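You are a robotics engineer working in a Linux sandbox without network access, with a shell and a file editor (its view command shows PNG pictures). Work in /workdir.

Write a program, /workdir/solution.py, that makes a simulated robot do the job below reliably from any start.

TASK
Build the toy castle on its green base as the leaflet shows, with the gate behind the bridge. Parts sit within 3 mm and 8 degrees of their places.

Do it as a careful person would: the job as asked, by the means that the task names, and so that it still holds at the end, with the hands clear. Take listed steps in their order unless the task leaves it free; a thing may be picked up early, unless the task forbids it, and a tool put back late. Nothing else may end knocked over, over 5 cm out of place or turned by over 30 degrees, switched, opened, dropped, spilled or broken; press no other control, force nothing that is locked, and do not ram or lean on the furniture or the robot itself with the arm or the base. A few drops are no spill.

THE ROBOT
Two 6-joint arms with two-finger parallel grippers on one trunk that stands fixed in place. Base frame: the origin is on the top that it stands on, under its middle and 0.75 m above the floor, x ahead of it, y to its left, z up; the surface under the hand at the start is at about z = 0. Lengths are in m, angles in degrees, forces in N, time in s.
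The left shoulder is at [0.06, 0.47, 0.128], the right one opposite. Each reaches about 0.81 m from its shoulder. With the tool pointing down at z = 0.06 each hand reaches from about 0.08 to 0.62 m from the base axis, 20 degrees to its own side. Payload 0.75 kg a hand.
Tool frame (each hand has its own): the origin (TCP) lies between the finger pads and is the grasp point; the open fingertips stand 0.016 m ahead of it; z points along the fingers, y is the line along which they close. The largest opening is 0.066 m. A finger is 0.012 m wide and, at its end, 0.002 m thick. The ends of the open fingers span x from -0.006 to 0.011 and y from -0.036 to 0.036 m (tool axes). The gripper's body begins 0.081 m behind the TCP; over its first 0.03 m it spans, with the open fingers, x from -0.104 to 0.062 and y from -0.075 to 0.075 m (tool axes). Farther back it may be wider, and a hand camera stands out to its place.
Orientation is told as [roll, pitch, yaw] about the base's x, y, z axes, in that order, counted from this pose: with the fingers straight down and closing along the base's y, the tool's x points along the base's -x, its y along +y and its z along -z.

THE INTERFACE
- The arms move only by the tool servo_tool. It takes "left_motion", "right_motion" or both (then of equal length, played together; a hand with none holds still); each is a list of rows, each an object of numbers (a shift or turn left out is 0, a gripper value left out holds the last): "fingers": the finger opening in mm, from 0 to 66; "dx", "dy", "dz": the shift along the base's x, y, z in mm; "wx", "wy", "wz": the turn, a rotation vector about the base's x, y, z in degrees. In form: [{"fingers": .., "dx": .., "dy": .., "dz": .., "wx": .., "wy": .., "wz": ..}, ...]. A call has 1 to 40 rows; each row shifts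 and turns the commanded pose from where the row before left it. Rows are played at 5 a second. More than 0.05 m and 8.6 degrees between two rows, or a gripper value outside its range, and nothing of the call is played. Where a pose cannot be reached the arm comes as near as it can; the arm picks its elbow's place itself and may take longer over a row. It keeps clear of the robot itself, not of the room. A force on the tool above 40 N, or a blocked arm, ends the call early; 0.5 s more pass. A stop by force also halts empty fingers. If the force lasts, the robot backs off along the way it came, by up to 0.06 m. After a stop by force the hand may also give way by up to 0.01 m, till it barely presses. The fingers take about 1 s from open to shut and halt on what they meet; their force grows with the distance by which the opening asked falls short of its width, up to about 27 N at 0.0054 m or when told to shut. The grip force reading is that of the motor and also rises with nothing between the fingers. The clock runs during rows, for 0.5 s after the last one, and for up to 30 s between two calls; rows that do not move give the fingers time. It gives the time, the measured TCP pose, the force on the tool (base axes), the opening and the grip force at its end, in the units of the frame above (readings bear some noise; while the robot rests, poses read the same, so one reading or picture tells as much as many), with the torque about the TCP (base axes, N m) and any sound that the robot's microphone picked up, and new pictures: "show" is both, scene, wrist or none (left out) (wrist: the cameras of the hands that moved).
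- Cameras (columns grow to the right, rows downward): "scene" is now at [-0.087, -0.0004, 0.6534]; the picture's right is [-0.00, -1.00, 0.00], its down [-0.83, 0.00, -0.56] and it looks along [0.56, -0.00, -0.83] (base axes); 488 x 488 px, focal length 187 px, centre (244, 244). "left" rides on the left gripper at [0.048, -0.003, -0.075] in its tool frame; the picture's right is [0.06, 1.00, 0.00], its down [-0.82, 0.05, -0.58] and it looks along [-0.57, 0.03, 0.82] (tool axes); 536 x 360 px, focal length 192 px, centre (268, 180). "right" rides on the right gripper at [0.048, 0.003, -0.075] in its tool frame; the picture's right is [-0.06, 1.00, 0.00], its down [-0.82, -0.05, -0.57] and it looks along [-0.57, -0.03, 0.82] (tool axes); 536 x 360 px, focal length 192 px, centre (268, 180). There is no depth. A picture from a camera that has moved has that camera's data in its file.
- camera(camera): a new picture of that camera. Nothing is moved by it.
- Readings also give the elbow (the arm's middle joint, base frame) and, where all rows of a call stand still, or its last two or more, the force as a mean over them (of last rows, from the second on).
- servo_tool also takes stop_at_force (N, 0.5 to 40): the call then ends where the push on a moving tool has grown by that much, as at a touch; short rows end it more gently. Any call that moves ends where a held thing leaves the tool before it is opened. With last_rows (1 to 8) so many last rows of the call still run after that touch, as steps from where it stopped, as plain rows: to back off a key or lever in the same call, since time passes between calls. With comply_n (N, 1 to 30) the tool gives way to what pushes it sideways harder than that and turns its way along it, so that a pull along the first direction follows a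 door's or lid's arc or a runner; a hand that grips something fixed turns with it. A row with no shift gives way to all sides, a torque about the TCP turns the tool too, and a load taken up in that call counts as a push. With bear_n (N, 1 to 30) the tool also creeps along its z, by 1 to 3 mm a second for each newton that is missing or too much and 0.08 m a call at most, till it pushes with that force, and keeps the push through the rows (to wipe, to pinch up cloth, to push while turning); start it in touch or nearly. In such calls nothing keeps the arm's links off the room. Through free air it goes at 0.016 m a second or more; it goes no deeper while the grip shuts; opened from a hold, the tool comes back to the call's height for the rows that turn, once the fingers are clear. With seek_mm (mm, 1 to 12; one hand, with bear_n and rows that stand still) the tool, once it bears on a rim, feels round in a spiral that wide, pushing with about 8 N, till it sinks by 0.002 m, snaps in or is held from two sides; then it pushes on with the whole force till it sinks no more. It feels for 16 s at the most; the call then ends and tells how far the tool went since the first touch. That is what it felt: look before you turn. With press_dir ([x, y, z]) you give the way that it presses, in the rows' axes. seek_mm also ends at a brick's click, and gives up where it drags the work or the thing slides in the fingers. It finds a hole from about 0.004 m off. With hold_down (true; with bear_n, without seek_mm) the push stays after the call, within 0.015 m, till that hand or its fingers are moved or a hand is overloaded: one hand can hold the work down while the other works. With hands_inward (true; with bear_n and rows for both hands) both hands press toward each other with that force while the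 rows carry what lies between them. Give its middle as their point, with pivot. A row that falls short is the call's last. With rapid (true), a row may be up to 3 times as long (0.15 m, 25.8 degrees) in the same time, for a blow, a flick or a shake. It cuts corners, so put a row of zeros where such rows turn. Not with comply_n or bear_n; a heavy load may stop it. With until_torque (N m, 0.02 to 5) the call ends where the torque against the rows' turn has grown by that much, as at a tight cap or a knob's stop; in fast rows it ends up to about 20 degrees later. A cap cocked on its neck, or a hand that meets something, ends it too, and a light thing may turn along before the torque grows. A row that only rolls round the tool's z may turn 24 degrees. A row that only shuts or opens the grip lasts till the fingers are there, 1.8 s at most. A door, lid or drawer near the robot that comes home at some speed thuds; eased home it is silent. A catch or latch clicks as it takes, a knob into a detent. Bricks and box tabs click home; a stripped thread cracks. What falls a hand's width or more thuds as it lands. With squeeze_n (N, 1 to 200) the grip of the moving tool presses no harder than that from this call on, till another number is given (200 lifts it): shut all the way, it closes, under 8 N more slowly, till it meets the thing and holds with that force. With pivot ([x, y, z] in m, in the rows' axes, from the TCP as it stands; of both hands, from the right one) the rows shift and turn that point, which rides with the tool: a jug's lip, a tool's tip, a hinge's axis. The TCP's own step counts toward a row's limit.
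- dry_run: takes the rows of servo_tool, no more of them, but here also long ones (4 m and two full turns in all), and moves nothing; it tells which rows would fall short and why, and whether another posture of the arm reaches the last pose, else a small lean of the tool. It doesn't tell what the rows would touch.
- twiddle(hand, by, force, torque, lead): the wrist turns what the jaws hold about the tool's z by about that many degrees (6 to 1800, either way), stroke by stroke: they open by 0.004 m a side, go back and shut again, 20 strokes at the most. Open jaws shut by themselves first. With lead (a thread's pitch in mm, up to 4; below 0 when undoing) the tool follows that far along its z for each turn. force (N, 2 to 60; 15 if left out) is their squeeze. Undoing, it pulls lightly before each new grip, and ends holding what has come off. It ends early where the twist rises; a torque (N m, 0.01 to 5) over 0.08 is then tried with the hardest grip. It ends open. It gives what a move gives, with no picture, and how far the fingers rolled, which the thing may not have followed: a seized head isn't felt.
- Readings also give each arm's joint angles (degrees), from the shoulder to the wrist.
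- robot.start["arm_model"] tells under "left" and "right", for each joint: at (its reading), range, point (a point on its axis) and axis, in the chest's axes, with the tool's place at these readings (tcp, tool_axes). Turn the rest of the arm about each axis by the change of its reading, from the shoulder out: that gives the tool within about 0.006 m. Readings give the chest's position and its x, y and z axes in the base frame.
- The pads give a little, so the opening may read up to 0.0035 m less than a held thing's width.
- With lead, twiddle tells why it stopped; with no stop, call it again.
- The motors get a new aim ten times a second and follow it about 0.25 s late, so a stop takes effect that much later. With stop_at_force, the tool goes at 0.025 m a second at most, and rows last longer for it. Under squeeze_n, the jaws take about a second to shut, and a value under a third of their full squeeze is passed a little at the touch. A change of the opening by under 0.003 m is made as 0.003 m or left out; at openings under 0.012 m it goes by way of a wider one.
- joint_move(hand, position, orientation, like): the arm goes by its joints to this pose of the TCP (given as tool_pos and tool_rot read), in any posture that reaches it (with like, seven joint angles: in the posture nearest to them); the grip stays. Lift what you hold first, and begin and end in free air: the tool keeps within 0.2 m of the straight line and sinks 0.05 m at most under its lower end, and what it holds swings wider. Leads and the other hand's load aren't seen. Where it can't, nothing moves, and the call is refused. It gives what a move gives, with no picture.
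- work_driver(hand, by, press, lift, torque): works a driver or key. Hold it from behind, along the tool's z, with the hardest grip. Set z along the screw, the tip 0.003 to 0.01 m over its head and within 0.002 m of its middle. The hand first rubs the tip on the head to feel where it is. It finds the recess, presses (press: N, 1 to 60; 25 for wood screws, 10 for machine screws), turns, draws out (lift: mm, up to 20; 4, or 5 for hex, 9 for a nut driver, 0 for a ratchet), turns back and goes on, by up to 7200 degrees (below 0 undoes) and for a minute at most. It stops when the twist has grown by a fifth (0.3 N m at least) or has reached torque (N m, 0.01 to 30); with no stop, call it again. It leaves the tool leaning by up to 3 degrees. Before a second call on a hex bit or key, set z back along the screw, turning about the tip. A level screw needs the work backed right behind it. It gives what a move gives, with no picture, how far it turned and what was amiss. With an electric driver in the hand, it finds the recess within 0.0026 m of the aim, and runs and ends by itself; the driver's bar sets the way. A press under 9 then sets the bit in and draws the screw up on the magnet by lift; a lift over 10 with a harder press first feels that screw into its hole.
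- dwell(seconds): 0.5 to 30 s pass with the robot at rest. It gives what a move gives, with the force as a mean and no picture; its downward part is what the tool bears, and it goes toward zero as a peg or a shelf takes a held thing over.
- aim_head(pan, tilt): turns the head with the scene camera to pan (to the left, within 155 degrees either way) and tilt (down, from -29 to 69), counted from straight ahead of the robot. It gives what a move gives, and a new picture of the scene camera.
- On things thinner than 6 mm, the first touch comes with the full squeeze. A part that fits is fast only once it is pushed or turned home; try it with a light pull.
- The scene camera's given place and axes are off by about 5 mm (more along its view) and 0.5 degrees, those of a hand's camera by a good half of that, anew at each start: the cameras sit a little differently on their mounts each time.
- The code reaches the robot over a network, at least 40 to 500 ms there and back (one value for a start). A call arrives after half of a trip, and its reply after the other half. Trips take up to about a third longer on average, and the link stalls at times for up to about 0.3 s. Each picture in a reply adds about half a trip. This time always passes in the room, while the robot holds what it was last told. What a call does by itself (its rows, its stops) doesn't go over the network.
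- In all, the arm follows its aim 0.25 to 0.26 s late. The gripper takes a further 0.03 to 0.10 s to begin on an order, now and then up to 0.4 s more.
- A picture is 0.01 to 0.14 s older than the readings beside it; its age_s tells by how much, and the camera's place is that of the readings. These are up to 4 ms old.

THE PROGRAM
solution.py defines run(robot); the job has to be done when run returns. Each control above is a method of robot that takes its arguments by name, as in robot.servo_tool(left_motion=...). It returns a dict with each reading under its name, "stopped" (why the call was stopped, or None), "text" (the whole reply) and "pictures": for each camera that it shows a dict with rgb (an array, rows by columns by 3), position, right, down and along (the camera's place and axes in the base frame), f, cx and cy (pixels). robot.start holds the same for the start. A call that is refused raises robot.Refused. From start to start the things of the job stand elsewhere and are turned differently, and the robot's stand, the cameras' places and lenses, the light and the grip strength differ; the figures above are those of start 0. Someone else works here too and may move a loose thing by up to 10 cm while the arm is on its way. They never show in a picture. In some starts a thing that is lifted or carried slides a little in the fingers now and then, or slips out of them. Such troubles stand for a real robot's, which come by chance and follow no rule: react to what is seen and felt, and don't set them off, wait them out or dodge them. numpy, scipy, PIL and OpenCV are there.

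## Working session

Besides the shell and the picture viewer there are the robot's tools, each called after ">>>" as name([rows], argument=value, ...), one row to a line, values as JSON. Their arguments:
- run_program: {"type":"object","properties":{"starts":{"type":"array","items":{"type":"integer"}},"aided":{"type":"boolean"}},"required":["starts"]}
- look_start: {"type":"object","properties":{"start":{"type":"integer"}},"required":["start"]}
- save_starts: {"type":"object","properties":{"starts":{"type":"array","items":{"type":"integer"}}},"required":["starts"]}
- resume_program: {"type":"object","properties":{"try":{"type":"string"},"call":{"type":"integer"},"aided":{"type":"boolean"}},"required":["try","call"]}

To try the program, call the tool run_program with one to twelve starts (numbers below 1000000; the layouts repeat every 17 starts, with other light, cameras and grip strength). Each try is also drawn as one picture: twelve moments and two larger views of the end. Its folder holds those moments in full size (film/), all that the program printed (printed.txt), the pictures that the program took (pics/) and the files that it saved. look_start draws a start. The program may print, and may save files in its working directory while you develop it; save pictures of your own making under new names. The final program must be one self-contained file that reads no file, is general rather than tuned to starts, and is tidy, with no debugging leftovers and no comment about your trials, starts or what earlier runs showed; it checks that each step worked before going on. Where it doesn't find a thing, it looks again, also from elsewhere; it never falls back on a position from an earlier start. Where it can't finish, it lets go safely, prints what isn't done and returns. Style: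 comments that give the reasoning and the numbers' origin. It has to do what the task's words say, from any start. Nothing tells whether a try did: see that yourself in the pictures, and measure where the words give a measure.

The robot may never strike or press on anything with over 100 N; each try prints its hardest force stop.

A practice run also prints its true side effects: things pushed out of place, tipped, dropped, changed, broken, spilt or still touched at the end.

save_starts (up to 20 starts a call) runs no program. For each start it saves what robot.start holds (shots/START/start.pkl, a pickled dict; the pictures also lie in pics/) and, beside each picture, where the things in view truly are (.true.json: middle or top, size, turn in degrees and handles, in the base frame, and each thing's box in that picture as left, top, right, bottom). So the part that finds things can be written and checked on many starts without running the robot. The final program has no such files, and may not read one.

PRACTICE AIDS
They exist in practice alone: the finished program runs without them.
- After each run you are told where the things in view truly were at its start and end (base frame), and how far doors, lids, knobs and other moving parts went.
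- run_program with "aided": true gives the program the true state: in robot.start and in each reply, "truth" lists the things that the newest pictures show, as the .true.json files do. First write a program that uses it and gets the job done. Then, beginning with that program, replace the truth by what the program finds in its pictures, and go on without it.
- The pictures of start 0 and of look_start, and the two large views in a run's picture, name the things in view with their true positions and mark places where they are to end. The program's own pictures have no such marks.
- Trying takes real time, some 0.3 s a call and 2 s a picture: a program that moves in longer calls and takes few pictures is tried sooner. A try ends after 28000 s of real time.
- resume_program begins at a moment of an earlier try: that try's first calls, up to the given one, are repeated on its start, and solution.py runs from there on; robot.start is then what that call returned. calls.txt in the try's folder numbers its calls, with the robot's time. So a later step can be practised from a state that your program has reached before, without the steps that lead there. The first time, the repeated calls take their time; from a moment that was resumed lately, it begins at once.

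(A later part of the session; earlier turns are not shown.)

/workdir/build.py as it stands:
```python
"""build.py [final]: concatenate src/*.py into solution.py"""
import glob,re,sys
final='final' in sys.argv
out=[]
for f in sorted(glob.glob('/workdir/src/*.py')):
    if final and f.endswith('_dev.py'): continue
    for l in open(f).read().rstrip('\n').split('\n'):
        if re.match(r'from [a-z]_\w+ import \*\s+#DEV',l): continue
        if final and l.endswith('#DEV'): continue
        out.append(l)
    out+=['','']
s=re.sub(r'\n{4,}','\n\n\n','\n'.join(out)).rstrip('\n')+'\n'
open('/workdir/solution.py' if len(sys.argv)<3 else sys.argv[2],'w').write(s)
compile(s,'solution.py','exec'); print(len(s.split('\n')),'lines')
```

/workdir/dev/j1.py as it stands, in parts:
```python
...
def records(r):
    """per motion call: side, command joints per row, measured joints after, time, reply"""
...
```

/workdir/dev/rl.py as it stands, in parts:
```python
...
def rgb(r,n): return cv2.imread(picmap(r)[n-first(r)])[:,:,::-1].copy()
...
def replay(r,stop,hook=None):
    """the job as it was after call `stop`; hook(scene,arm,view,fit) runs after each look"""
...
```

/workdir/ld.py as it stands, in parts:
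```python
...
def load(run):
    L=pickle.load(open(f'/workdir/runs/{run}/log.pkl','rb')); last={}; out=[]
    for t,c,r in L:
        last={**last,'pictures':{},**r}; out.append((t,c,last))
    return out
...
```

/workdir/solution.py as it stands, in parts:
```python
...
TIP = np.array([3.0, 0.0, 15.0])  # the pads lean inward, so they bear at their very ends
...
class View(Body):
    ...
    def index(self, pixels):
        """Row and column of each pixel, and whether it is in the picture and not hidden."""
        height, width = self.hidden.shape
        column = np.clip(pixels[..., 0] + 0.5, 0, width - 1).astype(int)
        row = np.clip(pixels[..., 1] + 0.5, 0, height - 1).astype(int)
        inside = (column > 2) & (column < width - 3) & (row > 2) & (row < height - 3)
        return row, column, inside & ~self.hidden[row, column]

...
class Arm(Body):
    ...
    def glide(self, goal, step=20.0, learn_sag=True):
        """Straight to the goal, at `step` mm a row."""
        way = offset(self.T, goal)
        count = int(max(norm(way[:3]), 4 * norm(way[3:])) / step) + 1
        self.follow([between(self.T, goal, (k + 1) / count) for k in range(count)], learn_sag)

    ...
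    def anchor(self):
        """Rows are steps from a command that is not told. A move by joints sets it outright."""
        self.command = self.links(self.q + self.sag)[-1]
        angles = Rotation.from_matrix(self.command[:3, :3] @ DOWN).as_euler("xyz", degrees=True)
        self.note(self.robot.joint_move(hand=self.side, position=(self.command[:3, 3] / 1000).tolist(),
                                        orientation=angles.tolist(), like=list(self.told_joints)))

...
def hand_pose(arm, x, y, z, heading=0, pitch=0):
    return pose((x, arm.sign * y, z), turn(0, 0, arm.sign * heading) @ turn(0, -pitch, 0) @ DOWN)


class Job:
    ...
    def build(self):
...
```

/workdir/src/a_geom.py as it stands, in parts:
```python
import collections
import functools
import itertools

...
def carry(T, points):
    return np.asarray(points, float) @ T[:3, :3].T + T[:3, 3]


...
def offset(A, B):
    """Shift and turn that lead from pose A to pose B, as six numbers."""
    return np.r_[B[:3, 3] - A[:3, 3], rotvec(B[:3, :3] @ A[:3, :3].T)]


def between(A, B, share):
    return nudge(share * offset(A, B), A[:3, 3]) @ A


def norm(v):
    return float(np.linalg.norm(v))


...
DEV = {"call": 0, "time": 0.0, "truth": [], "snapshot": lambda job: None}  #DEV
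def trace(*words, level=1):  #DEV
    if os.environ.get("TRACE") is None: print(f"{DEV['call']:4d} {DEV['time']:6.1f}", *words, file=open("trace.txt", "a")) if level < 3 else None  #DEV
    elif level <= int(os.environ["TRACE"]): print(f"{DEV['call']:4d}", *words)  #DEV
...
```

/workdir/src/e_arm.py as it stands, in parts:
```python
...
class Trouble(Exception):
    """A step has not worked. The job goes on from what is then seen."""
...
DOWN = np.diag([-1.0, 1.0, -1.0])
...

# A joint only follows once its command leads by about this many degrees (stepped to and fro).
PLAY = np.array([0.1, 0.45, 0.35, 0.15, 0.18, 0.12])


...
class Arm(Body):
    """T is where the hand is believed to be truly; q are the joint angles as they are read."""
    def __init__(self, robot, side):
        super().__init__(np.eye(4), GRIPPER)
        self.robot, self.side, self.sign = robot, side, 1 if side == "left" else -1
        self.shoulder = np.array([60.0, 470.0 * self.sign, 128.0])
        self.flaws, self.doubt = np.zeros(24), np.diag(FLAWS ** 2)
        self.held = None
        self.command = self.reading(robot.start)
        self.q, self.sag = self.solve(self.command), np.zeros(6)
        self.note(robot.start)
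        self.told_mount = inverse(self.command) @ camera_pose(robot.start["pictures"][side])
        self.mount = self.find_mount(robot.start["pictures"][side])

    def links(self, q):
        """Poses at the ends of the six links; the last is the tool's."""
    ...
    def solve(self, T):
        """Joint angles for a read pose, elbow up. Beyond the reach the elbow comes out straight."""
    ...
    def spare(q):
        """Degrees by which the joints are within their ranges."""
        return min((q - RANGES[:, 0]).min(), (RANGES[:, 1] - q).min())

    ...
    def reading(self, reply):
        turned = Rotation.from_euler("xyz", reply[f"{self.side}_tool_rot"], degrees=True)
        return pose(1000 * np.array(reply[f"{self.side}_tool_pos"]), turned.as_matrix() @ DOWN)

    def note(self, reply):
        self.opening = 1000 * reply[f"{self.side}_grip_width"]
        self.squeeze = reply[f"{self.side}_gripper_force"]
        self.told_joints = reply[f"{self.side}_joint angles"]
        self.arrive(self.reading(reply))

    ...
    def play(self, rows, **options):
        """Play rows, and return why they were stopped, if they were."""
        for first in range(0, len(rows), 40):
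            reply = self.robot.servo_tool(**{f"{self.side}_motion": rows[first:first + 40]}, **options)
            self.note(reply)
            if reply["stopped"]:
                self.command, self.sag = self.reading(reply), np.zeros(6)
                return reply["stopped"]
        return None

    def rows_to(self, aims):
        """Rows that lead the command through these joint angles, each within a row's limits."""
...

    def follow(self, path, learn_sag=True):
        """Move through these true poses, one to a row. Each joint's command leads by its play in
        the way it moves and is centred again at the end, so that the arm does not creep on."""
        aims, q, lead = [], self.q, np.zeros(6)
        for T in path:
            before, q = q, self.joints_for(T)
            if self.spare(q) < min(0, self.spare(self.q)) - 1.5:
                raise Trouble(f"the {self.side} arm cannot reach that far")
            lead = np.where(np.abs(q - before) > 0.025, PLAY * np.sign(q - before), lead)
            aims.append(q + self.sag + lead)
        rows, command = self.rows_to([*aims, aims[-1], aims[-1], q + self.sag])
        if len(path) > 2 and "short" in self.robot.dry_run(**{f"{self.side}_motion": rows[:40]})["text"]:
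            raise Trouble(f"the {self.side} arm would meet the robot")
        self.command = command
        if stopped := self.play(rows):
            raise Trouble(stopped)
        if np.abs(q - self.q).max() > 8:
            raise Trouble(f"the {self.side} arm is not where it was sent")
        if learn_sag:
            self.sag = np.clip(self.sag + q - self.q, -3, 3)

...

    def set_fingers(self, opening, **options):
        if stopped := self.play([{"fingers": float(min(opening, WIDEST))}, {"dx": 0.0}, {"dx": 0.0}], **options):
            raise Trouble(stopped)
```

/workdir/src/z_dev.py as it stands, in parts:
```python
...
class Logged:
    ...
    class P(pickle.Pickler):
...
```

```bash
cd /workdir; python - <<'EOF'
import sys; sys.path.insert(0,'/workdir/dev')
from j1 import *
R=records(8); prev={}
D=[]
for n,s,qs,q,rep,a in R:
    if s in prev:
        c0,q0=prev[s]
        if np.abs(qs-c0).max()<1e-3: print('still',n,s,(q-q0), offset(a.links(q0)[-1],a.links(q)[-1]))
        if 217<n<362 and s=='right' and len(qs)==4: D.append((qs[-2],qs[-1],q0,q,c0))
    prev[s]=qs[-1],q
pk,en,q0,q,c0=map(np.array,zip(*D))
for j in range(6):
    A=np.c_[np.ones(len(q)),pk[:,j],en[:,j],q0[:,j],c0[:,j]]; A[:,1:]-=q[:,j].mean()
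    c=np.linalg.lstsq(A,q[:,j]-q[:,j].mean(),rcond=None)[0]; r=q[:,j]-q[:,j].mean()-A@c
    Ps=np.arange(0.08,1.0,0.002)
    out=[]
    for x in (pk[:,j],en[:,j]):
        pw=np.abs(np.exp(2j*np.pi*x[None]/Ps[:,None])@r)**2/(r@r)
        out.append((round(Ps[pw.argmax()],3),round(pw.max(),1)))
    print(j,c,'res',r.std().round(3),out)
    if j==0: RR=[]
    RR.append(r)
print(np.corrcoef(RR))
EOF
```

```text
still 5 left [0. 0. 0. 0. 0. 0.] [0. 0. 0. 0. 0. 0.]
still 8 right [-0.08 -0.02  0.03 -0.   -0.01 -0.08] [ 0.  -0.3 -0.1  0.  -0.   0. ]
still 33 left [0. 0. 0. 0. 0. 0.] [0. 0. 0. 0. 0. 0.]
still 57 right [-0.1   0.05 -0.06  0.04  0.09 -0.1 ] [-0.   -0.2   0.1   0.01  0.1   0.  ]
still 60 left [ 0.    0.01 -0.03 -0.    0.02  0.01] [ 0.  -0.1  0.1  0.  -0.   0. ]
still 66 left [-0.04 -0.01 -0.01  0.01  0.01 -0.22] [-0.1  -0.1   0.1  -0.09 -0.01  0.16]
still 77 left [-0.01 -0.03  0.27 -0.15 -0.39 -0.21] [-0.6  -0.5  -1.2  -0.28  0.1   0.09]
still 84 left [ 0.01  0.01 -0.03  0.    0.02 -0.  ] [ 0.1 -0.   0.1  0.  -0.  -0. ]
still 90 left [-0.   -0.06  0.03 -0.04 -0.07  0.01] [ 0.1  -0.1   0.1  -0.04 -0.08  0.04]
still 157 left [-0.03  0.04 -0.03 -0.11 -0.06  0.04] [-0.3  -0.5  -0.1  -0.09  0.05  0.  ]
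still 163 left [ 0.   -0.02  0.04 -0.   -0.02  0.01] [-0.1  0.1 -0.1 -0.  -0.   0. ]
still 169 left [ 0.1   0.02 -0.05 -0.73  0.23  0.84] [-1.   -0.7   0.3  -0.25  0.35 -0.31]
still 192 left [-0.05  0.02 -0.03  0.22  0.01 -0.01] [ 0.2  -0.    0.    0.1  -0.17 -0.15]
still 198 left [-0.15  0.01 -0.    0.   -0.   -0.05] [-0.1 -0.5  0.   0.   0.  -0.1]
still 201 right [-0.04  0.04 -0.08 -0.27  0.01  0.21] [ 1.1   0.2   0.3   0.   -0.22 -0.13]
still 212 right [-0.03  0.02 -0.07  0.06  0.03 -0.27] [ 0.1  0.3  0.2 -0.  -0.   0.2]
still 367 right [-0.02 -0.02  0.05  0.07 -0.22 -0.03] [ 0.2   0.5   0.    0.2  -0.01 -0.  ]
still 373 right [ 0.06  0.   -0.   -0.3   0.    0.32] [ 0.5  -0.3   0.   -0.12 -0.19 -0.13]
still 380 right [-0.01 -0.06  0.04 -0.11 -0.26 -0.01] [ 0.6   0.4   0.2   0.18 -0.22  0.07]
still 419 right [-0.02  0.01 -0.02  0.09 -0.05 -0.06] [-0.    0.3   0.    0.09  0.04  0.02]
still 425 right [ 0.11 -0.06  0.06 -0.09 -0.06  0.14] [-0.1   0.   -0.1  -0.02 -0.1  -0.  ]
0 [-0.    0.01  0.8   0.56 -0.31] res 0.048 [(np.float64(0.198), np.float64(4.8)), (np.float64(0.244), np.float64(1.5))]
1 [ 0.17  0.    0.38  0.84 -0.22] res 0.081 [(np.float64(0.292), np.float64(3.8)), (np.float64(0.14), np.float64(4.2))]
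2 [ 0.58  0.05  0.89  0.16 -0.23] res 0.211 [(np.float64(0.278), np.float64(5.5)), (np.float64(0.974), np.float64(6.8))]
3 [ 0.03  0.28  0.66  0.35 -0.26] res 0.104 [(np.float64(0.486), np.float64(3.2)), (np.float64(0.09), np.float64(1.7))]
4 [-0.08  0.18  0.79  0.15 -0.19] res 0.201 [(np.float64(0.626), np.float64(3.1)), (np.float64(0.108), np.float64(2.0))]
5 [ 0.03 -0.12  1.35  0.1  -0.1 ] res 0.137 [(np.float64(0.352), np.float64(7.2)), (np.float64(0.478), np.float64(7.8))]
[[ 1.   -0.01 -0.22 -0.35  0.19  0.31]
 [-0.01  1.   -0.41 -0.09  0.36 -0.04]
 [-0.22 -0.41  1.    0.07 -0.78 -0.11]
 [-0.35 -0.09  0.07  1.   -0.12 -0.41]
 [ 0.19  0.36 -0.78 -0.12  1.    0.11]
 [ 0.31 -0.04 -0.11 -0.41  0.11  1.  ]]
```

```bash
cd /workdir; cat runs/006_start3/solution.py | sed -n '/def run/,$p'; cat dev/t7.py
```

```text
def run(robot):
    x=X(robot); x.rec('start',robot.start); h='left'
    import builtins; pr=builtins.print
    def go(p,R=None,**k):
        builtins.print=lambda *a:None
        try: r=x.go(h,p,R,**k)
        finally: builtins.print=pr
    def rpy(R): return Rot.from_matrix(R@R0).as_euler('xyz',degrees=True).tolist()
    try:
        p,R=np.array([0.3,0.3,0.25]),down(-35,10)
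        r=robot.joint_move(hand=h,position=p.tolist(),orientation=rpy(R)); x.cmd[h]=(p,R); x.rec('jm',r); print(r['text'][:420])
        for a in (60,-60,-120,120): go(p,R@Rz(a),tag='roll'); go(p,R,tag='roll')
        p,R=np.array([0.30,0.03,0.095]),down(-60,30)
        go(p+[0,0,.12],R,tag='over'); go(p,R,tag='at')
        q=ik(h,p,R)
        for j,st,n in((0,.03,24),(0,-.03,20),(1,.2,3),(1,.03,20),(1,-.15,14),(2,.1,16),(2,.03,12),(4,.05,20),(3,.1,14),(5,.1,14)):
            for i in range(n):
                q[j]+=st; go(*fk(h,q),tag=f'j{j} {st}',hold=1)
        print(robot.dry_run(left_motion=[{'dx':-170,'dy':370,'dz':0}])['text'])
        print(robot.dry_run(left_motion=[{'dx':10,'dy':10,'dz':0}]))
        print(robot.dry_run(left_motion=[{'dx':-250,'dy':-30,'dz':0}])['text'])
    finally:
        x.save()
from pm import *
from b_shapes import SHAPES
import json,glob
NAME={'batt':'battlement'}
def truth_bodies(tr):
    out=[]
    for k,T in (truth_pose(t) for t in tr if t['name'] in KIND):
        b=Body(T,SHAPES[NAME.get(k,k)]); b.kind=NAME.get(k,k); out.append(b)
    return out
def start_truth(s):
    tr={}
    for f in glob.glob(f'/workdir/shots/{s}/pics/*.true.json'):
        t=json.load(open(f)); t=t if isinstance(t,list) else t['things']
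        for x in t: tr[(x['name'],tuple(x['centre'][:2]))]=x
    return list(tr.values())
def labels(v,bs):
    H,W=v.hidden.shape; px=np.stack(np.meshgrid(np.arange(W),np.arange(H)),-1).reshape(-1,2); rays=v.rays(px); eye=v.T[:3,3]
    t=np.where(rays[:,2]<0,-eye[2]/rays[:,2],1e9); P=eye+rays*t[:,None]
    lab=np.where((P[:,0]>80)&(P[:,0]<500)&(abs(P[:,1])<520),0,-1)
    for k,b in enumerate(bs):
        d=b.cast(eye,rays)[0]; m=d<t; t[m]=d[m]; lab[m]=k+1
    lab=lab.reshape(H,W); lab[v.hidden>0]=-1
    return lab
if __name__=='__main__':
  S={}; ims=[]
  for s in range(17):
    d=pickle.load(open(f'/workdir/shots/{s}/start.pkl','rb')); bs=truth_bodies(start_truth(s))
    for h in('left','right'):
        M={h:mount(d['pictures'][h],h,d[h+'_grip_width']*1000)[0]}
        v=wview((0,'',h,d['pictures'][h],d),M); q=lock(v,bs,8)
        if q<0.6: print('bad',s,h,q); continue
        lab=labels(v,bs); white=np.median(v.rgb[lab==0],0); L=np.log((v.rgb+4)/(white+4))
        F=np.dstack([L.mean(2),L[...,0]-L[...,1],L[...,1]-L[...,2]])
        if h=='left' and s in(0,3,4,7,10,13): ims.append(v.rgb[::-1,::-1].astype('u1'))
        for k,n in enumerate(['table']+[b.kind for b in bs]):
            m=cv2.erode((lab==k).astype('u1'),np.ones((3,3)))>0
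            if m.sum()>40: S.setdefault(n,[]).append(F[m][np.random.permutation(m.sum())[:300]])
        S.setdefault('white',[]).append(white[None])
  for n,a in S.items():
    med=np.array([np.median(x,0) for x in a]); a=np.vstack(a); print(f'{n:10}',len(med),*np.percentile(a,[5,25,50,75,95],0).T,'| sd of medians',med.std(0))
  sheet(ims,'/workdir/tmp/a.png',3,1); pickle.dump(S,open('/workdir/tmp/t7.pkl','wb'))
```

```bash
cd /workdir; python - <<'EOF'
import sys; sys.path.insert(0,'/workdir/dev')
from j1 import *
L=ld.load('006_start3')
a=Arm.__new__(Arm); a.side='left'; a.shoulder=np.array([60.,470,128])
last=None; out={}
for t,c,r in L:
    if t.startswith('j') and t!='jm':
        j=int(t[1]); q=a.solve(a.reading(r)); out.setdefault(t,[]).append(q)
    elif t=='at': q0=a.solve(a.reading(r))
for t,qs in out.items():
    j=int(t[1]); qs=np.array(qs); print(t,(qs[:,j]-q0[j]).round(2).tolist()); print('      others sd of diffs',np.diff(qs,axis=0).std(0)); q0=qs[-1]
EOF
```

```text
j0 0.03 [-0.0, -0.0, -0.08, -0.08, -0.09, -0.16, -0.16, -0.27, -0.28, -0.27, -0.29, -0.25, -0.25, -0.26, -0.26, -0.31, -0.31, -0.33, -0.42, -0.42, -0.47, -0.47, -0.7, -0.71]
      others sd of diffs [0.05 0.03 0.03 0.14 0.05 0.22]
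j0 -0.03 [0.02, 0.03, 0.03, 0.04, 0.01, 0.01, 0.01, 0.03, 0.03, 0.03, 0.19, 0.19, 0.2, 0.24, 0.24, 0.25, 0.25, 0.47, 0.45, 0.43]
      others sd of diffs [0.06 0.01 0.03 0.2  0.04 0.26]
j1 0.2 [0.01, 0.21, 0.21]
      others sd of diffs [0.01 0.1  0.05 0.09 0.05 0.09]
j1 0.03 [0.02, 0.02, 0.01, 0.02, 0.09, 0.08, 0.1, 0.22, 0.22, 0.23, 0.37, 0.37, 0.61, 0.61, 0.63, 0.64, 0.66, 0.74, 0.76, 0.78]
      others sd of diffs [0.02 0.06 0.05 0.15 0.1  0.19]
j1 -0.15 [0.0, 0.03, 0.03, 0.05, 0.06, 0.0, 0.04, 0.04, -0.06, -0.08, -0.09, -0.17, -0.53, -0.57]
      others sd of diffs [0.02 0.1  0.07 0.14 0.22 0.29]
j2 0.1 [0.07, 0.03, 0.06, 0.08, 0.42, 0.46, 0.49, 0.65, 0.79, 1.01, 1.06, 1.02, 1.04, 1.07, 1.1, 1.43]
      others sd of diffs [0.03 0.04 0.12 0.24 0.1  0.18]
j2 0.03 [0.2, 0.22, 0.23, 0.21, 0.19, 0.18, 0.27, 0.27, 0.29, 0.29, 0.3, 0.28]
      others sd of diffs [0.03 0.02 0.03 0.16 0.08 0.15]
j4 0.05 [-0.02, -0.02, 0.26, 0.15, 0.16, 0.16, 0.16, 0.18, 0.18, 0.19, 0.19, 0.3, 0.3, 0.29, 0.31, 0.3, 0.43, 0.4, 0.39, 0.34]
      others sd of diffs [0.01 0.01 0.03 0.06 0.08 0.07]
j3 0.1 [0.01, 0.03, 0.03, 0.05, -0.43, -0.34, -0.24, -0.68, -0.88, -0.89, -0.88, -0.87, -1.36, -1.36]
      others sd of diffs [0.03 0.02 0.05 0.21 0.14 0.11]
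j5 0.1 [-0.89, -0.95, -0.96, -0.96, -0.97, -0.79, -1.34, -1.34, -1.34, -1.34, -2.19, -2.19, -2.19, -2.0]
      others sd of diffs [0.02 0.01 0.02 0.09 0.07 0.28]
```

```bash
cd /workdir; python - <<'EOF'
import sys; sys.path.insert(0,'/workdir/dev')
from j1 import *
L=ld.load('006_start3')
for t,c,r in L:
    if t in('j0 0.03','j5 0.1','j3 0.1'):
        print(t,(np.array(r['left_tool_pos'])*1000).round(1),r['left_tool_rot'],r['left_joint angles'],r['left_wrist_torque'], r['time_s'])
print(L[-1][1])
EOF
sed -n '/def go/,/return/p' dev/xlib.py
```

```text
j0 0.03 [300.   32.6  92.3] [-0.1, -29.2, -59.8] [61.5, 14.8, 0.0, 102.2, -1.3, 33.8, 2.5] [0.16, 0.07, 0.01] 41.4
j0 0.03 [300.   32.6  91.9] [-0.1, -29.2, -59.8] [61.5, 14.8, 0.0, 102.2, -1.3, 33.8, 2.5] [0.11, 0.06, 0.0] 42.5
j0 0.03 [299.5  32.4  90.8] [-0.1, -29.1, -59.8] [61.6, 15.0, 0.0, 102.2, -1.3, 33.8, 2.6] [0.11, 0.09, 0.02] 43.6
j0 0.03 [299.5  32.4  90.6] [-0.1, -29.1, -59.8] [61.6, 15.0, 0.0, 102.3, -1.3, 33.7, 2.6] [0.12, 0.07, -0.01] 44.7
j0 0.03 [299.4  32.4  90.4] [-0.1, -29.1, -59.8] [61.6, 15.0, 0.0, 102.3, -1.3, 33.7, 2.6] [0.09, 0.1, 0.01] 45.8
j0 0.03 [298.6  32.1  90.2] [-0.2, -29.0, -59.8] [61.7, 15.0, 0.0, 102.3, -1.4, 33.7, 2.8] [0.06, 0.12, 0.04] 46.9
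j0 0.03 [298.6  32.1  90. ] [-0.2, -29.0, -59.8] [61.7, 15.0, 0.0, 102.3, -1.4, 33.7, 2.8] [0.04, 0.08, 0.02] 48.0
j0 0.03 [297.8  32.   89.7] [-0.2, -29.0, -59.8] [61.8, 15.0, 0.0, 102.3, -1.4, 33.7, 2.9] [0.08, 0.1, 0.01] 49.1
j0 0.03 [297.7  32.   89.5] [-0.2, -29.0, -59.8] [61.8, 15.1, 0.0, 102.3, -1.4, 33.7, 2.9] [0.08, 0.08, 0.02] 50.2
j0 0.03 [297.7  32.1  89.3] [-0.2, -29.0, -59.8] [61.8, 15.1, 0.0, 102.3, -1.4, 33.7, 2.9] [0.08, 0.08, 0.03] 51.3
j0 0.03 [297.6  32.1  89.2] [-0.2, -29.0, -59.8] [61.8, 15.1, 0.0, 102.4, -1.5, 33.7, 2.9] [0.07, 0.05, 0.0] 52.4
j0 0.03 [297.2  31.2  89.3] [-0.3, -29.1, -60.2] [61.8, 15.1, 0.0, 102.4, -1.0, 33.5, 2.2] [0.16, 0.06, 0.03] 53.5
j0 0.03 [297.2  31.2  89.1] [-0.3, -29.1, -60.2] [61.8, 15.1, 0.0, 102.4, -1.0, 33.5, 2.2] [0.09, -0.01, -0.01] 54.6
j0 0.03 [297.1  31.3  89. ] [-0.3, -29.1, -60.2] [61.8, 15.1, 0.0, 102.4, -1.0, 33.5, 2.2] [0.09, 0.06, -0.03] 55.8
j0 0.03 [297.1  31.3  88.9] [-0.3, -29.1, -60.2] [61.8, 15.1, 0.0, 102.4, -1.0, 33.5, 2.2] [0.06, 0.0, -0.03] 56.9
j0 0.03 [296.8  31.1  88.8] [-0.3, -29.1, -60.2] [61.9, 15.1, 0.0, 102.4, -1.0, 33.4, 2.2] [0.08, 0.08, 0.01] 58.0
j0 0.03 [296.7  31.2  88.6] [-0.3, -29.0, -60.2] [61.9, 15.1, 0.0, 102.4, -1.0, 33.4, 2.2] [0.12, 0.06, 0.01] 59.1
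j0 0.03 [296.6  31.2  88.5] [-0.3, -29.0, -60.2] [61.9, 15.2, 0.0, 102.4, -1.0, 33.4, 2.2] [0.09, 0.07, 0.07] 60.2
j0 0.03 [296.1  30.8  88. ] [-0.3, -29.0, -60.2] [61.9, 15.2, 0.0, 102.5, -1.0, 33.4, 2.3] [0.07, 0.06, 0.02] 61.3
j0 0.03 [296.   30.9  87.9] [-0.3, -29.0, -60.2] [61.9, 15.2, 0.0, 102.5, -1.0, 33.4, 2.3] [0.05, 0.08, -0.01] 62.4
j0 0.03 [295.3  30.7  87.8] [-0.4, -29.0, -60.2] [62.0, 15.2, 0.0, 102.5, -1.0, 33.4, 2.4] [0.06, 0.04, 0.03] 63.5
j0 0.03 [295.3  30.8  87.7] [-0.4, -29.0, -60.2] [62.0, 15.2, 0.0, 102.5, -1.0, 33.4, 2.4] [0.04, 0.06, 0.06] 64.6
j0 0.03 [294.   30.2  87.6] [-0.4, -29.0, -60.1] [62.2, 15.2, 0.0, 102.5, -1.1, 33.4, 2.7] [0.07, 0.07, 0.0] 65.7
j0 0.03 [293.9  30.2  87.5] [-0.4, -29.0, -60.1] [62.2, 15.2, 0.0, 102.5, -1.2, 33.4, 2.7] [0.04, 0.05, 0.0] 66.8
j3 0.1 [290.9  42.1  78.4] [0.3, -27.0, -60.3] [62.1, 14.8, 0.0, 104.5, -2.0, 33.9, 3.3] [-0.02, -0.01, -0.02] 185.0
j3 0.1 [290.6  42.   78.4] [0.3, -26.9, -60.3] [62.1, 14.7, 0.0, 104.5, -2.0, 33.9, 3.3] [-0.14, -0.07, -0.03] 186.1
j3 0.1 [290.5  42.1  78.4] [0.3, -26.9, -60.3] [62.2, 14.7, 0.0, 104.5, -2.0, 33.9, 3.3] [-0.12, -0.06, -0.04] 187.2
j3 0.1 [290.4  42.1  78.3] [0.3, -26.9, -60.3] [62.2, 14.7, 0.0, 104.5, -2.0, 33.9, 3.3] [-0.09, -0.07, -0.02] 188.3
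j3 0.1 [289.1  43.4  77.4] [-0.1, -26.4, -59.9] [62.2, 14.7, 0.0, 104.5, -1.7, 34.4, 3.4] [-0.14, -0.13, -0.01] 189.4
j3 0.1 [289.2  43.3  77.6] [-0.1, -26.4, -59.8] [62.2, 14.7, 0.0, 104.5, -1.7, 34.4, 3.4] [-0.07, -0.13, -0.07] 190.6
j3 0.1 [289.2  43.2  77.7] [-0.1, -26.4, -59.7] [62.2, 14.7, 0.0, 104.5, -1.7, 34.5, 3.5] [-0.05, -0.08, 0.0] 191.7
j3 0.1 [288.4  42.4  78. ] [-0.5, -26.5, -59.4] [62.2, 14.7, 0.0, 104.4, -1.2, 34.4, 3.4] [0.13, 0.08, 0.0] 192.8
j3 0.1 [288.3  42.3  78. ] [-0.6, -26.5, -59.4] [62.2, 14.7, 0.0, 104.4, -1.2, 34.4, 3.4] [0.14, 0.04, 0.0] 193.9
j3 0.1 [288.4  42.3  78.1] [-0.6, -26.5, -59.4] [62.2, 14.7, 0.0, 104.4, -1.2, 34.4, 3.4] [0.1, 0.0, -0.03] 195.0
j3 0.1 [288.3  42.2  78.2] [-0.6, -26.5, -59.4] [62.2, 14.7, 0.0, 104.4, -1.2, 34.4, 3.4] [0.06, 0.06, -0.04] 196.1
j3 0.1 [288.3  42.1  78.2] [-0.6, -26.5, -59.4] [62.2, 14.7, 0.0, 104.4, -1.2, 34.4, 3.4] [0.08, 0.03, -0.01] 197.2
j3 0.1 [287.7  41.8  78.3] [-1.0, -26.6, -59.1] [62.2, 14.7, 0.0, 104.4, -0.7, 34.3, 3.3] [0.13, 0.04, -0.03] 198.3
j3 0.1 [287.7  41.8  78.3] [-1.0, -26.6, -59.1] [62.2, 14.7, 0.0, 104.4, -0.7, 34.3, 3.3] [0.13, 0.01, -0.03] 199.4
j5 0.1 [287.6  42.1  78.2] [-1.1, -26.5, -58.5] [62.2, 14.7, 0.0, 104.4, -0.9, 34.4, 4.1] [-0.15, -0.03, 0.0] 200.6
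j5 0.1 [287.4  41.9  78.3] [-1.1, -26.5, -58.5] [62.3, 14.7, 0.0, 104.4, -1.0, 34.4, 4.1] [-0.18, -0.08, 0.05] 201.7
j5 0.1 [287.4  41.8  78.4] [-1.1, -26.5, -58.5] [62.3, 14.7, 0.0, 104.4, -1.0, 34.4, 4.1] [-0.13, -0.03, 0.02] 202.8
j5 0.1 [287.4  41.8  78.5] [-1.1, -26.5, -58.5] [62.3, 14.7, 0.0, 104.4, -1.0, 34.5, 4.1] [-0.12, -0.05, 0.02] 203.9
j5 0.1 [287.4  41.7  78.5] [-1.1, -26.5, -58.5] [62.3, 14.7, 0.0, 104.4, -1.0, 34.5, 4.1] [-0.11, -0.03, -0.01] 205.0
j5 0.1 [287.4  41.6  78.6] [-1.1, -26.5, -58.6] [62.3, 14.7, 0.0, 104.3, -1.0, 34.5, 4.1] [-0.11, -0.02, 0.04] 206.1
j5 0.1 [287.7  40.8  78.9] [-1.3, -26.7, -58.1] [62.3, 14.7, 0.0, 104.3, -0.9, 34.3, 4.4] [-0.09, -0.1, -0.02] 207.2
j5 0.1 [287.7  40.8  78.9] [-1.3, -26.7, -58.1] [62.3, 14.7, 0.0, 104.3, -0.9, 34.3, 4.4] [-0.15, -0.11, 0.01] 208.3
j5 0.1 [287.6  40.9  78.9] [-1.3, -26.6, -58.1] [62.3, 14.7, 0.0, 104.3, -0.9, 34.3, 4.4] [-0.1, -0.11, -0.03] 209.4
j5 0.1 [287.6  40.9  78.9] [-1.3, -26.6, -58.1] [62.3, 14.7, 0.0, 104.3, -0.9, 34.3, 4.4] [-0.05, -0.11, -0.03] 210.6
j5 0.1 [287.7  41.   78.9] [-1.5, -26.6, -57.4] [62.3, 14.7, 0.0, 104.3, -1.1, 34.4, 5.2] [-0.07, 0.0, 0.02] 211.7
j5 0.1 [287.7  41.   78.9] [-1.5, -26.6, -57.4] [62.3, 14.7, 0.0, 104.3, -1.1, 34.4, 5.2] [-0.12, 0.0, 0.0] 212.8
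j5 0.1 [287.7  41.   78.9] [-1.5, -26.6, -57.4] [62.3, 14.7, 0.0, 104.3, -1.1, 34.4, 5.2] [-0.1, -0.01, -0.01] 213.9
j5 0.1 [287.6  40.9  78.9] [-1.6, -26.6, -57.4] [62.3, 14.7, 0.0, 104.3, -1.1, 34.4, 5.2] [-0.02, -0.07, -0.05] 215.0
{'left': (array([0.29, 0.04, 0.09]), array([[-0.48,  0.85,  0.22],
       [ 0.74,  0.53, -0.41],
       [-0.47, -0.03, -0.88]])), 'right': (array([ 0.35, -0.45,  0.32]), array([[-1.  , -0.  , -0.01],
       [-0.  ,  1.  , -0.  ],
       [ 0.01, -0.  , -1.  ]]))}
    def go(s,h,p,R=None,fingers=None,step=0.03,ang=6,hold=2,tag='',**kw):
        p0,Ra=s.cmd[h]; p=np.array(p,float); R=Ra if R is None else R
        w=lg(R@Ra.T); d=p-p0
        n=int(max(1,np.ceil(np.linalg.norm(d)/step),np.ceil(np.linalg.norm(w)/ang)))
        row=dict(zip(['dx','dy','dz','wx','wy','wz'],map(float,[*(d*1000/n),*(w/n)])))
        if fingers is not None: row['fingers']=fingers
        rows=[row]*n+[{'dx':0.}]*hold
        while rows:
            k=dict(kw)
            if len(rows)>40: k.pop('show',None)
            r=s.r.servo_tool(**{h+'_motion':rows[:40]},**k); rows=rows[40:]
        s.cmd[h]=(p,R); s.rec(tag,r)
        q,Q=s.pose(h)
        print(tag,h,'t',r['time_s'],'cmd',np.round(p*1000,1),'err',np.round((q-p)*1000,1),np.round(lg(Q@R.T),1),'F',r[h+'_ft_force'],'w',r[h+'_grip_width'],r['stopped'])
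        return r
```

```bash
cd /workdir; python build.py; cat >> solution.py <<'EOF'


def plain_run(robot):
    job = Job(robot); arm = job.arms[1]; arm.anchor()
    arm.glide(hand_pose(arm, 300, 200, 230, -50, 5)); arm.anchor()
    out = []
    def go(tag, rows):
        r = robot.servo_tool(right_motion=rows + [{"dx": 0.0}]); out.append((tag, rows, r["right_tool_pos"], r["right_tool_rot"], r["right_joint angles"], r["right_wrist_torque"], r["right_ft_force"]))
    for key, step in (("wz", 0.1), ("wx", 0.1), ("dx", 0.15)):
        for sign in (1, -1):
            for i in range(22): go(f"{key}{sign}", [{key: sign * step}])
    for key, big, step in (("wz", 3, 0.1), ("wx", 3, 0.1), ("dx", 10, 0.15)):
        for i in range(22): go(f"jump {key}", [{key: -big}, {"dx": 0.0}, {"dx": 0.0}, {key: big + step}, {"dx": 0.0}])
    for i in range(10): go("same", [{"dx": -10, "wx": -3, "wy": -3, "wz": -3}, {"dx": 0.0}, {"dx": 0.0}, {"dx": 10, "wx": 3, "wy": 3, "wz": 3}, {"dx": 0.0}])
    pickle.dump(out, open("x.pkl", "wb"))
EOF
```

```text
1700 lines
```

>>> run_program(starts=[0], aided=true)

```text
start 0: the program ran to its end; ended at 285 s after 212 calls; force stops 0; side effects: none; picture: runs/009_start0/film.png
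truly, at the start (base frame, m): castle base middle [0.319, 0.009, 0.013], turned -92.0 degrees; grey tower middle [0.25, 0.221, 0.035], turned -115.0 degrees; cream turret middle [0.342, 0.21, 0.035], turned -86.0 degrees; brown roof middle [0.326, -0.21, 0.05], turned -46.0 degrees; grey tower middle [0.247, 0.318, 0.035], turned 30.0 degrees; cream turret middle [0.351, 0.294, 0.035], turned -93.0 degrees; brown roof middle [0.45, -0.362, 0.05], turned -22.0 degrees; grey tower middle [0.124, 0.287, 0.035], turned 155.0 degrees; cream turret middle [0.325, 0.454, 0.035], turned -96.0 degrees; brown roof middle [0.302, -0.424, 0.05], turned -70.0 degrees; beige gate middle [0.149, -0.169, 0.029], turned -116.0 degrees; grey battlement middle [0.208, -0.232, 0.029], turned -96.0 degrees; grey battlement middle [0.207, -0.37, 0.029], turned -99.0 degrees; white keep middle [0.423, 0.204, 0.07], turned -107.0 degrees; brown bridge middle [0.439, -0.199, 0.009], turned -98.0 degrees
truly, at the end (base frame, m): castle base middle [0.319, 0.009, 0.013], turned -92.0 degrees; grey tower middle [0.25, 0.221, 0.035], turned -115.0 degrees; cream turret middle [0.342, 0.21, 0.035], turned -86.0 degrees; brown roof middle [0.326, -0.21, 0.05], turned -46.0 degrees; grey tower middle [0.247, 0.318, 0.035], turned 30.0 degrees; cream turret middle [0.351, 0.294, 0.035], turned -93.0 degrees; brown roof middle [0.45, -0.362, 0.05], turned -22.0 degrees; grey tower middle [0.124, 0.287, 0.035], turned 155.0 degrees; cream turret middle [0.325, 0.454, 0.035], turned -96.0 degrees; brown roof middle [0.302, -0.424, 0.05], turned -70.0 degrees; beige gate middle [0.149, -0.169, 0.029], turned -116.0 degrees; grey battlement middle [0.208, -0.232, 0.029], turned -96.0 degrees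; grey battlement middle [0.207, -0.37, 0.029], turned -99.0 degrees; white keep middle [0.423, 0.204, 0.07], turned -107.0 degrees; red flag middle [0.547, 0.238, 0.035], turned -93.0 degrees; brown bridge middle [0.439, -0.199, 0.009], turned -98.0 degrees
```

```bash
cd /workdir; python - <<'EOF'
import pickle,numpy as np,itertools
D=pickle.load(open('runs/009_start0/x.pkl','rb'))
for t,g in itertools.groupby(D,key=lambda d:d[0]):
    g=list(g); P=np.array([d[2] for d in g])*1000; R=np.array([d[3] for d in g])
    print('==',t,P[0].round(1),R[0])
    f=lambda v:' '.join('%4.1f'%x for x in v)
    for n,v in zip('xyz',(P-P[0]).T): 
        if np.ptp(v)>0.6: print(' ',n,f(v))
    for n,v in zip('RPY',(R-R[0]).T): 
        if np.ptp(v)>0.15: print(' ',n,f(v))
EOF
```

```text
== wz1 [ 298.4 -201.1  223.3] [ 0.2 -3.8 50.2]
  x  0.0  0.1  0.1  0.2  0.2  0.2  1.1  1.1  0.7  0.7  0.8  0.8  0.6  0.6  0.7  0.7  0.7  1.6  1.2  1.2  1.2  1.2
  y  0.0  0.1  0.1  0.1  0.2  0.2 -0.4 -0.3  0.1  0.1  0.1  0.1  0.3  0.3  0.3  0.3  0.4 -0.4  0.0  0.1  0.1  0.1
  z  0.0  0.1  0.2  0.3  0.3  0.4  0.3  0.4  0.4  0.4  0.5  0.6  0.6  0.7  0.7  0.7  0.7  0.7  0.7  0.7  0.7  0.8
  R  0.0  0.0  0.0  0.0  0.0  0.0 -0.3 -0.3 -0.2 -0.2 -0.2 -0.2  0.0  0.0  0.0  0.0  0.0 -0.4 -0.3 -0.3 -0.3 -0.2
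  P  0.0  0.0  0.0 -0.1 -0.1 -0.1 -0.1 -0.1 -0.1 -0.1 -0.1 -0.1 -0.2 -0.2 -0.2 -0.2 -0.2 -0.2 -0.2 -0.2 -0.2 -0.2
  Y  0.0  0.0  0.0  0.0  0.0  0.0  0.2  0.2  0.6  0.7  0.7  0.7  1.2  1.2  1.2  1.2  1.2  1.4  1.7  1.7  1.7  1.7
== wz-1 [ 299.6 -200.9  224.1] [ 0.  -4.  51.9]
  x  0.0  0.0  0.0  0.1  0.1  0.1 -0.2 -0.2 -0.2 -0.1 -0.1 -0.3 -0.3 -0.2 -0.2  0.4  0.2  0.2  0.4  0.4  0.3  0.3
  y  0.0  0.0  0.0  0.0  0.1  0.1  0.3  0.3  0.3  0.4  0.4 -0.1  0.0  0.0  0.0  0.7  0.5  0.5  0.3  0.3  0.4  0.4
  P  0.0  0.0  0.0  0.0  0.0  0.0  0.0  0.0  0.0 -0.1 -0.1  0.1  0.1  0.1  0.1 -0.2 -0.1 -0.1 -0.1 -0.1 -0.1 -0.1
  Y  0.0  0.0  0.0  0.0  0.0  0.0 -0.4 -0.4 -0.4 -0.4 -0.4 -0.8 -0.8 -0.8 -0.8 -1.2 -1.2 -1.2 -1.8 -1.8 -1.7 -1.7
== wx1 [ 299.9 -200.5  224.3] [ 0.  -4.  50.2]
  y  0.0  0.3  0.3  0.3  0.2  0.2  1.1  1.0  1.0  1.0  0.9  1.6  1.6  1.5  1.4  1.3  1.9  1.7  1.6  1.5  1.9  1.8
  z  0.0  0.0 -0.1 -0.1 -0.1 -0.1 -0.1 -0.1 -0.2 -0.3 -0.3 -2.7 -2.7 -2.7 -2.7 -2.7 -3.1 -3.1 -3.1 -3.1 -3.0 -3.0
  R  0.0  0.2  0.2  0.2  0.2  0.2  0.7  0.7  0.7  0.7  0.7  0.8  0.8  0.8  0.8  0.8  0.9  0.9  0.9  0.9  1.0  1.0
  P  0.0  0.0  0.0  0.0  0.0  0.0 -0.3 -0.3 -0.3 -0.3 -0.3 -0.6 -0.6 -0.6 -0.6 -0.6 -0.8 -0.8 -0.8 -0.8 -0.9 -0.9
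== wx-1 [ 299.7 -198.7  221.3] [ 1.  -4.9 50.1]
  x  0.0  0.1  0.0  0.0 -0.1 -0.1 -0.1  0.0  0.0  0.1  0.1  0.1 -0.9 -0.8 -0.8 -0.7 -0.7  0.3  0.2  0.3 -0.1 -0.1
  y  0.0 -0.2 -0.3 -0.4 -0.5 -0.5 -0.7 -0.8 -0.8 -1.6 -1.6 -1.6 -2.6 -2.5 -2.5 -2.4 -2.6 -3.2 -3.0 -2.9 -2.6 -2.5
  z  0.0  0.1  0.1  0.1  0.1  0.1  0.1  0.2  0.4  0.4  0.5  0.6  0.8  1.0  1.2  1.3  1.3  1.9  2.8  3.0  3.1  3.2
  R  0.0  0.0  0.0  0.0  0.0  0.0  0.0  0.0  0.0 -0.3 -0.3 -0.3 -0.3 -0.3 -0.3 -0.3 -0.3 -0.7 -0.7 -0.7 -0.7 -0.7
  P  0.0  0.0 -0.1 -0.1 -0.1 -0.1 -0.1 -0.1 -0.1  0.0  0.0  0.0  0.5  0.4  0.4  0.4  0.4  0.4  0.5  0.5  0.5  0.5
== dx1 [ 299.7 -201.2  224.6] [ 0.3 -4.4 50.1]
  y  0.0 -0.1 -0.1 -0.1  0.0  0.0  0.0  0.0  0.1  0.1  0.1  0.2  0.2  0.2  0.2  0.3  0.4  0.5  0.5  0.5  0.6  0.6
  z  0.0  0.2  0.2  0.3  0.3  0.3  0.3  0.3  0.4  0.4  0.4  0.4  0.5  0.5  0.5  0.6  0.5  0.6  0.6  0.6  0.7  0.7
== dx-1 [ 300.3 -200.6  225.4] [ 0.3 -4.5 50.1]
  x  0.0  0.1  0.1  0.5  0.5  0.6  0.6  0.7  0.7  0.7  0.6  0.6  0.6  0.6  0.5  0.5  0.5  0.5  0.4  0.4  0.0 -0.2
  y  0.0  0.1  0.1  0.3  0.3  0.4  0.4  0.4  0.4  0.4  0.4  0.4  0.4  0.4  0.4  0.4  0.4  0.4  0.3  0.3  0.7  0.4
  P  0.0  0.0  0.0  0.0  0.0  0.0  0.0  0.0  0.0  0.0  0.1  0.1  0.1  0.1  0.1  0.1  0.1  0.1  0.1  0.2  0.2  0.2
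== jump wz [ 300.5 -200.6  225. ] [ 0.1 -4.3 49.7]
  x  0.0  0.0 -0.4 -0.7 -0.6 -0.5 -1.1 -0.9 -1.6 -1.2 -1.2 -1.2 -1.5 -1.3 -1.5 -1.2 -0.5 -1.8 -1.4 -1.5 -0.8 -1.4
  y  0.0 -0.2  0.1  0.7  0.7  0.5  0.3  0.4  0.1 -0.2 -0.1 -0.1  0.0 -0.2  0.1 -0.1 -0.6  0.0  0.4  0.4  0.0 -0.1
  z  0.0 -0.2 -0.3 -0.4 -0.5 -0.6 -0.7 -0.6 -0.7 -0.7 -0.7 -0.6 -0.6 -0.7 -0.8 -0.8 -0.6 -0.8 -0.8 -0.8 -0.7 -0.8
  R  0.0 -0.3 -0.5 -0.2 -0.2 -0.3 -0.1  0.0  0.1 -0.1 -0.1 -0.1  0.1  0.0 -0.1  0.0 -0.2  0.1 -0.2  0.0 -0.3  0.0
  P  0.0  0.1  0.1  0.1  0.1  0.1  0.3  0.2  0.3  0.3  0.3  0.3  0.3  0.3  0.3  0.3  0.3  0.4  0.3  0.3  0.3  0.4
  Y  0.0  0.2  0.5  0.6  0.6  0.8  0.8  0.8  1.0  1.4  1.2  1.4  1.6  1.4  1.5  2.0  1.7  2.2  2.2  2.3  2.2  2.4
== jump wx [ 300.5 -199.6  221.7] [-0.2 -3.5 52.1]
  x  0.0  0.2  0.3 -0.1  0.3 -0.2  1.0  0.3  0.8  0.8  0.6  0.1  0.1  0.0  0.2  0.0 -0.1 -0.3  0.3  0.1  0.3  0.2
  y  0.0  0.6  0.6  1.3  0.6  0.6  0.0  1.0  0.7  1.3  0.5  0.6  1.5  0.7  1.2  1.0  1.0  0.5  0.8  0.3  0.3  0.4
  z  0.0 -0.5 -0.1 -0.4 -0.9 -0.7 -0.6 -0.7 -0.3  0.1 -0.4  0.0 -0.5 -0.2 -0.1 -0.2 -0.6 -0.6 -0.5 -0.4 -0.3 -0.3
  R  0.0  0.1  0.2  0.3  0.4  0.5  0.6  0.6  0.7  1.0  0.9  1.0  0.9  1.1  1.2  1.3  1.1  1.2  1.3  1.3  1.4  1.4
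  P  0.0  0.0  0.0 -0.3 -0.3 -0.3 -0.3 -0.4 -0.6 -0.6 -0.8 -0.8 -0.9 -1.0 -1.0 -1.0 -1.3 -1.2 -1.2 -1.5 -1.5 -1.5
  Y  0.0 -0.1 -0.1 -0.1 -0.1 -0.2 -0.2 -0.1 -0.2 -0.2 -0.1 -0.1  0.0 -0.1 -0.1 -0.1  0.0 -0.1 -0.1  0.0  0.0 -0.1
== jump dx [ 296.7 -202.5  223.6] [ 1.2 -5.4 52. ]
  x  0.0  1.9  2.0  2.7  2.2  1.9  2.8  3.1  3.3  3.2  3.4  3.9  2.9  3.8  4.5  4.7  5.1  5.6  5.3  5.5  5.1  5.8
  y  0.0  0.6  0.1  0.8  1.2  0.7  0.7  0.8  0.2  0.6  0.0  0.1 -0.2  0.5  1.3  0.3  0.4  0.7  0.7  0.7  0.6  0.5
  z  0.0  0.1 -0.3  0.3  0.9  0.5  1.1  0.7 -0.2  0.1  0.3  0.7 -0.2  0.5  0.8  0.4  0.0  0.5  0.2 -0.2  0.3  0.3
  P  0.0 -0.1 -0.1 -0.2 -0.3 -0.2 -0.3 -0.2 -0.1 -0.1 -0.2 -0.2 -0.1 -0.2 -0.3 -0.2 -0.2 -0.3 -0.2 -0.1 -0.2 -0.2
== same [ 301.8 -202.7  223.3] [ 1.3 -5.6 51.8]
  x  0.0  0.7  1.2  0.8  0.9  0.7  1.0  1.0  0.7  0.0
  y  0.0  0.6  0.7 -0.3  0.8 -0.2  0.9  1.4  0.6  0.6
  z  0.0  0.6  1.4  0.2  1.3  1.1  0.8  1.5  0.6  0.2
  R  0.0 -0.1 -0.1  0.1  0.0  0.1 -0.1  0.1 -0.1  0.0
  P  0.0 -0.2 -0.2  0.0 -0.2 -0.1 -0.3 -0.1  0.0 -0.1
  Y  0.0 -0.1  0.2  0.2  0.2  0.1  0.3  0.2  0.3  0.2
```

```bash
cd /workdir
python - <<'EOF'
p='/workdir/src/e_arm.py'; s=open(p).read()
s=s.replace('''# A joint only follows once its command leads by about this many degrees (stepped to and fro).
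PLAY = np.array([0.1, 0.45, 0.35, 0.15, 0.18, 0.12])
''','''# Without load, a joint follows once its command leads by this many degrees (stepped to and fro).
PLAY = np.array([0.13, 0.3, 0.05, 0.13, 0.15, 0.1])
''')
s=s.replace("self.q, self.sag = self.solve(self.command), np.zeros(6)","self.q, self.drag = self.solve(self.command), np.zeros((2, 6))")
s=s.replace("self.command, self.sag = self.reading(reply), np.zeros(6)","self.command = self.reading(reply)")
i=s.index("    def follow(self"); j=s.index("    def set_fingers")
s=s[:i]+'''    def leads(self, q):
        """What a joint's command must be ahead of it to turn it back, to rest it and to turn it on.
        Shoulder and elbow sag under the links' weight, and their friction grows with that load
        (fitted to readings); `drag` is what this robot has been found to need beyond that."""
        upper, lower = np.sin(np.radians([q[1], q[1] + q[2]]))
        sag = -np.array([0, 0.93 * upper + 0.55 * lower, 0.72 * lower, 0, 0, 0])
        back, on = sag + np.outer([-1, 1], PLAY + 0.5 * np.abs(sag)) + self.drag
        return np.array([back, (back + on) / 2, on])

    def follow(self, path, free=True):
        """Move through these true poses, one to a row. Each joint's command leads it on its way and
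        is centred at the end, so that the arm does not creep on. In free air, half of what a joint
        then lacks is added to its lead; the rest may be the aims' scatter of about 0.1 degrees."""
        aims, mark, ways = [], self.q, np.zeros(6, int)
        for q in map(self.joints_for, path):
            if self.spare(q) < min(0, self.spare(self.q)) - 1.5:
                raise Trouble(f"the {self.side} arm cannot reach that far")
            moved = np.abs(q - mark) > 0.03
            ways, mark = np.where(moved, np.sign(q - mark).astype(int), ways), np.where(moved, q, mark)
            aims.append(q + self.leads(q)[ways + 1, range(6)])
        rows, command = self.rows_to([*aims, aims[-1], aims[-1], q + self.leads(q)[1]])
        if len(path) > 4 and "short" in self.robot.dry_run(**{f"{self.side}_motion": rows[:40]})["text"]:
            raise Trouble(f"the {self.side} arm would meet the robot")
        self.command = command
        if stopped := self.play(rows):
            raise Trouble(stopped)
        if np.abs(q - self.q).max() > 8:
            raise Trouble(f"the {self.side} arm is not where it was sent")
        if free:
            self.drag = np.clip(self.drag + (0.3 + 0.2 * np.outer([-1, 1], ways)) * (q - self.q), -1.5, 1.5)

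    def glide(self, goal, step=20.0, free=True):
        """Straight to the goal, at `step` mm a row."""
        way = offset(self.T, goal)
        count = int(max(norm(way[:3]), 4 * norm(way[3:])) / step) + 1
        self.follow([between(self.T, goal, (k + 1) / count) for k in range(count)], free)

    def miss(self, goal, point=TIP):
        """How far a point that rides on the tool is from where it should be. Height matters less."""
        error = (carry(goal, point) - carry(self.T, point)) * [1, 1, 0.5]
        return np.hypot(norm(error), 0.7 * norm(offset(self.T, goal)[3:]))

    def settle(self, goal, tolerance, point=TIP):
        for _ in range(6):
            if self.miss(goal, point) < tolerance:
                break
            self.glide(goal, 10)
            trace("   settle", offset(self.T, goal), "drag", *self.drag, level=2)  #DEV

    def anchor(self):
        """Rows are steps from a command that is not told. A move by joints sets it outright."""
        command = self.links(self.q + self.leads(self.q)[1])[-1]
        angles = Rotation.from_matrix(command[:3, :3] @ DOWN).as_euler("xyz", degrees=True)
        with contextlib.suppress(self.robot.Refused):  # the leads then have more to learn
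            self.note(self.robot.joint_move(hand=self.side, position=(command[:3, 3] / 1000).tolist(),
                                            orientation=angles.tolist(), like=list(self.told_joints)))
            self.command = command

'''+s[j:]
open(p,'w').write(s)
p='/workdir/src/a_geom.py'; s=open(p).read()
s=s.replace("import collections\n","import collections\nimport contextlib\n")
open(p,'w').write(s)
EOF
```

```text
(no output)
```

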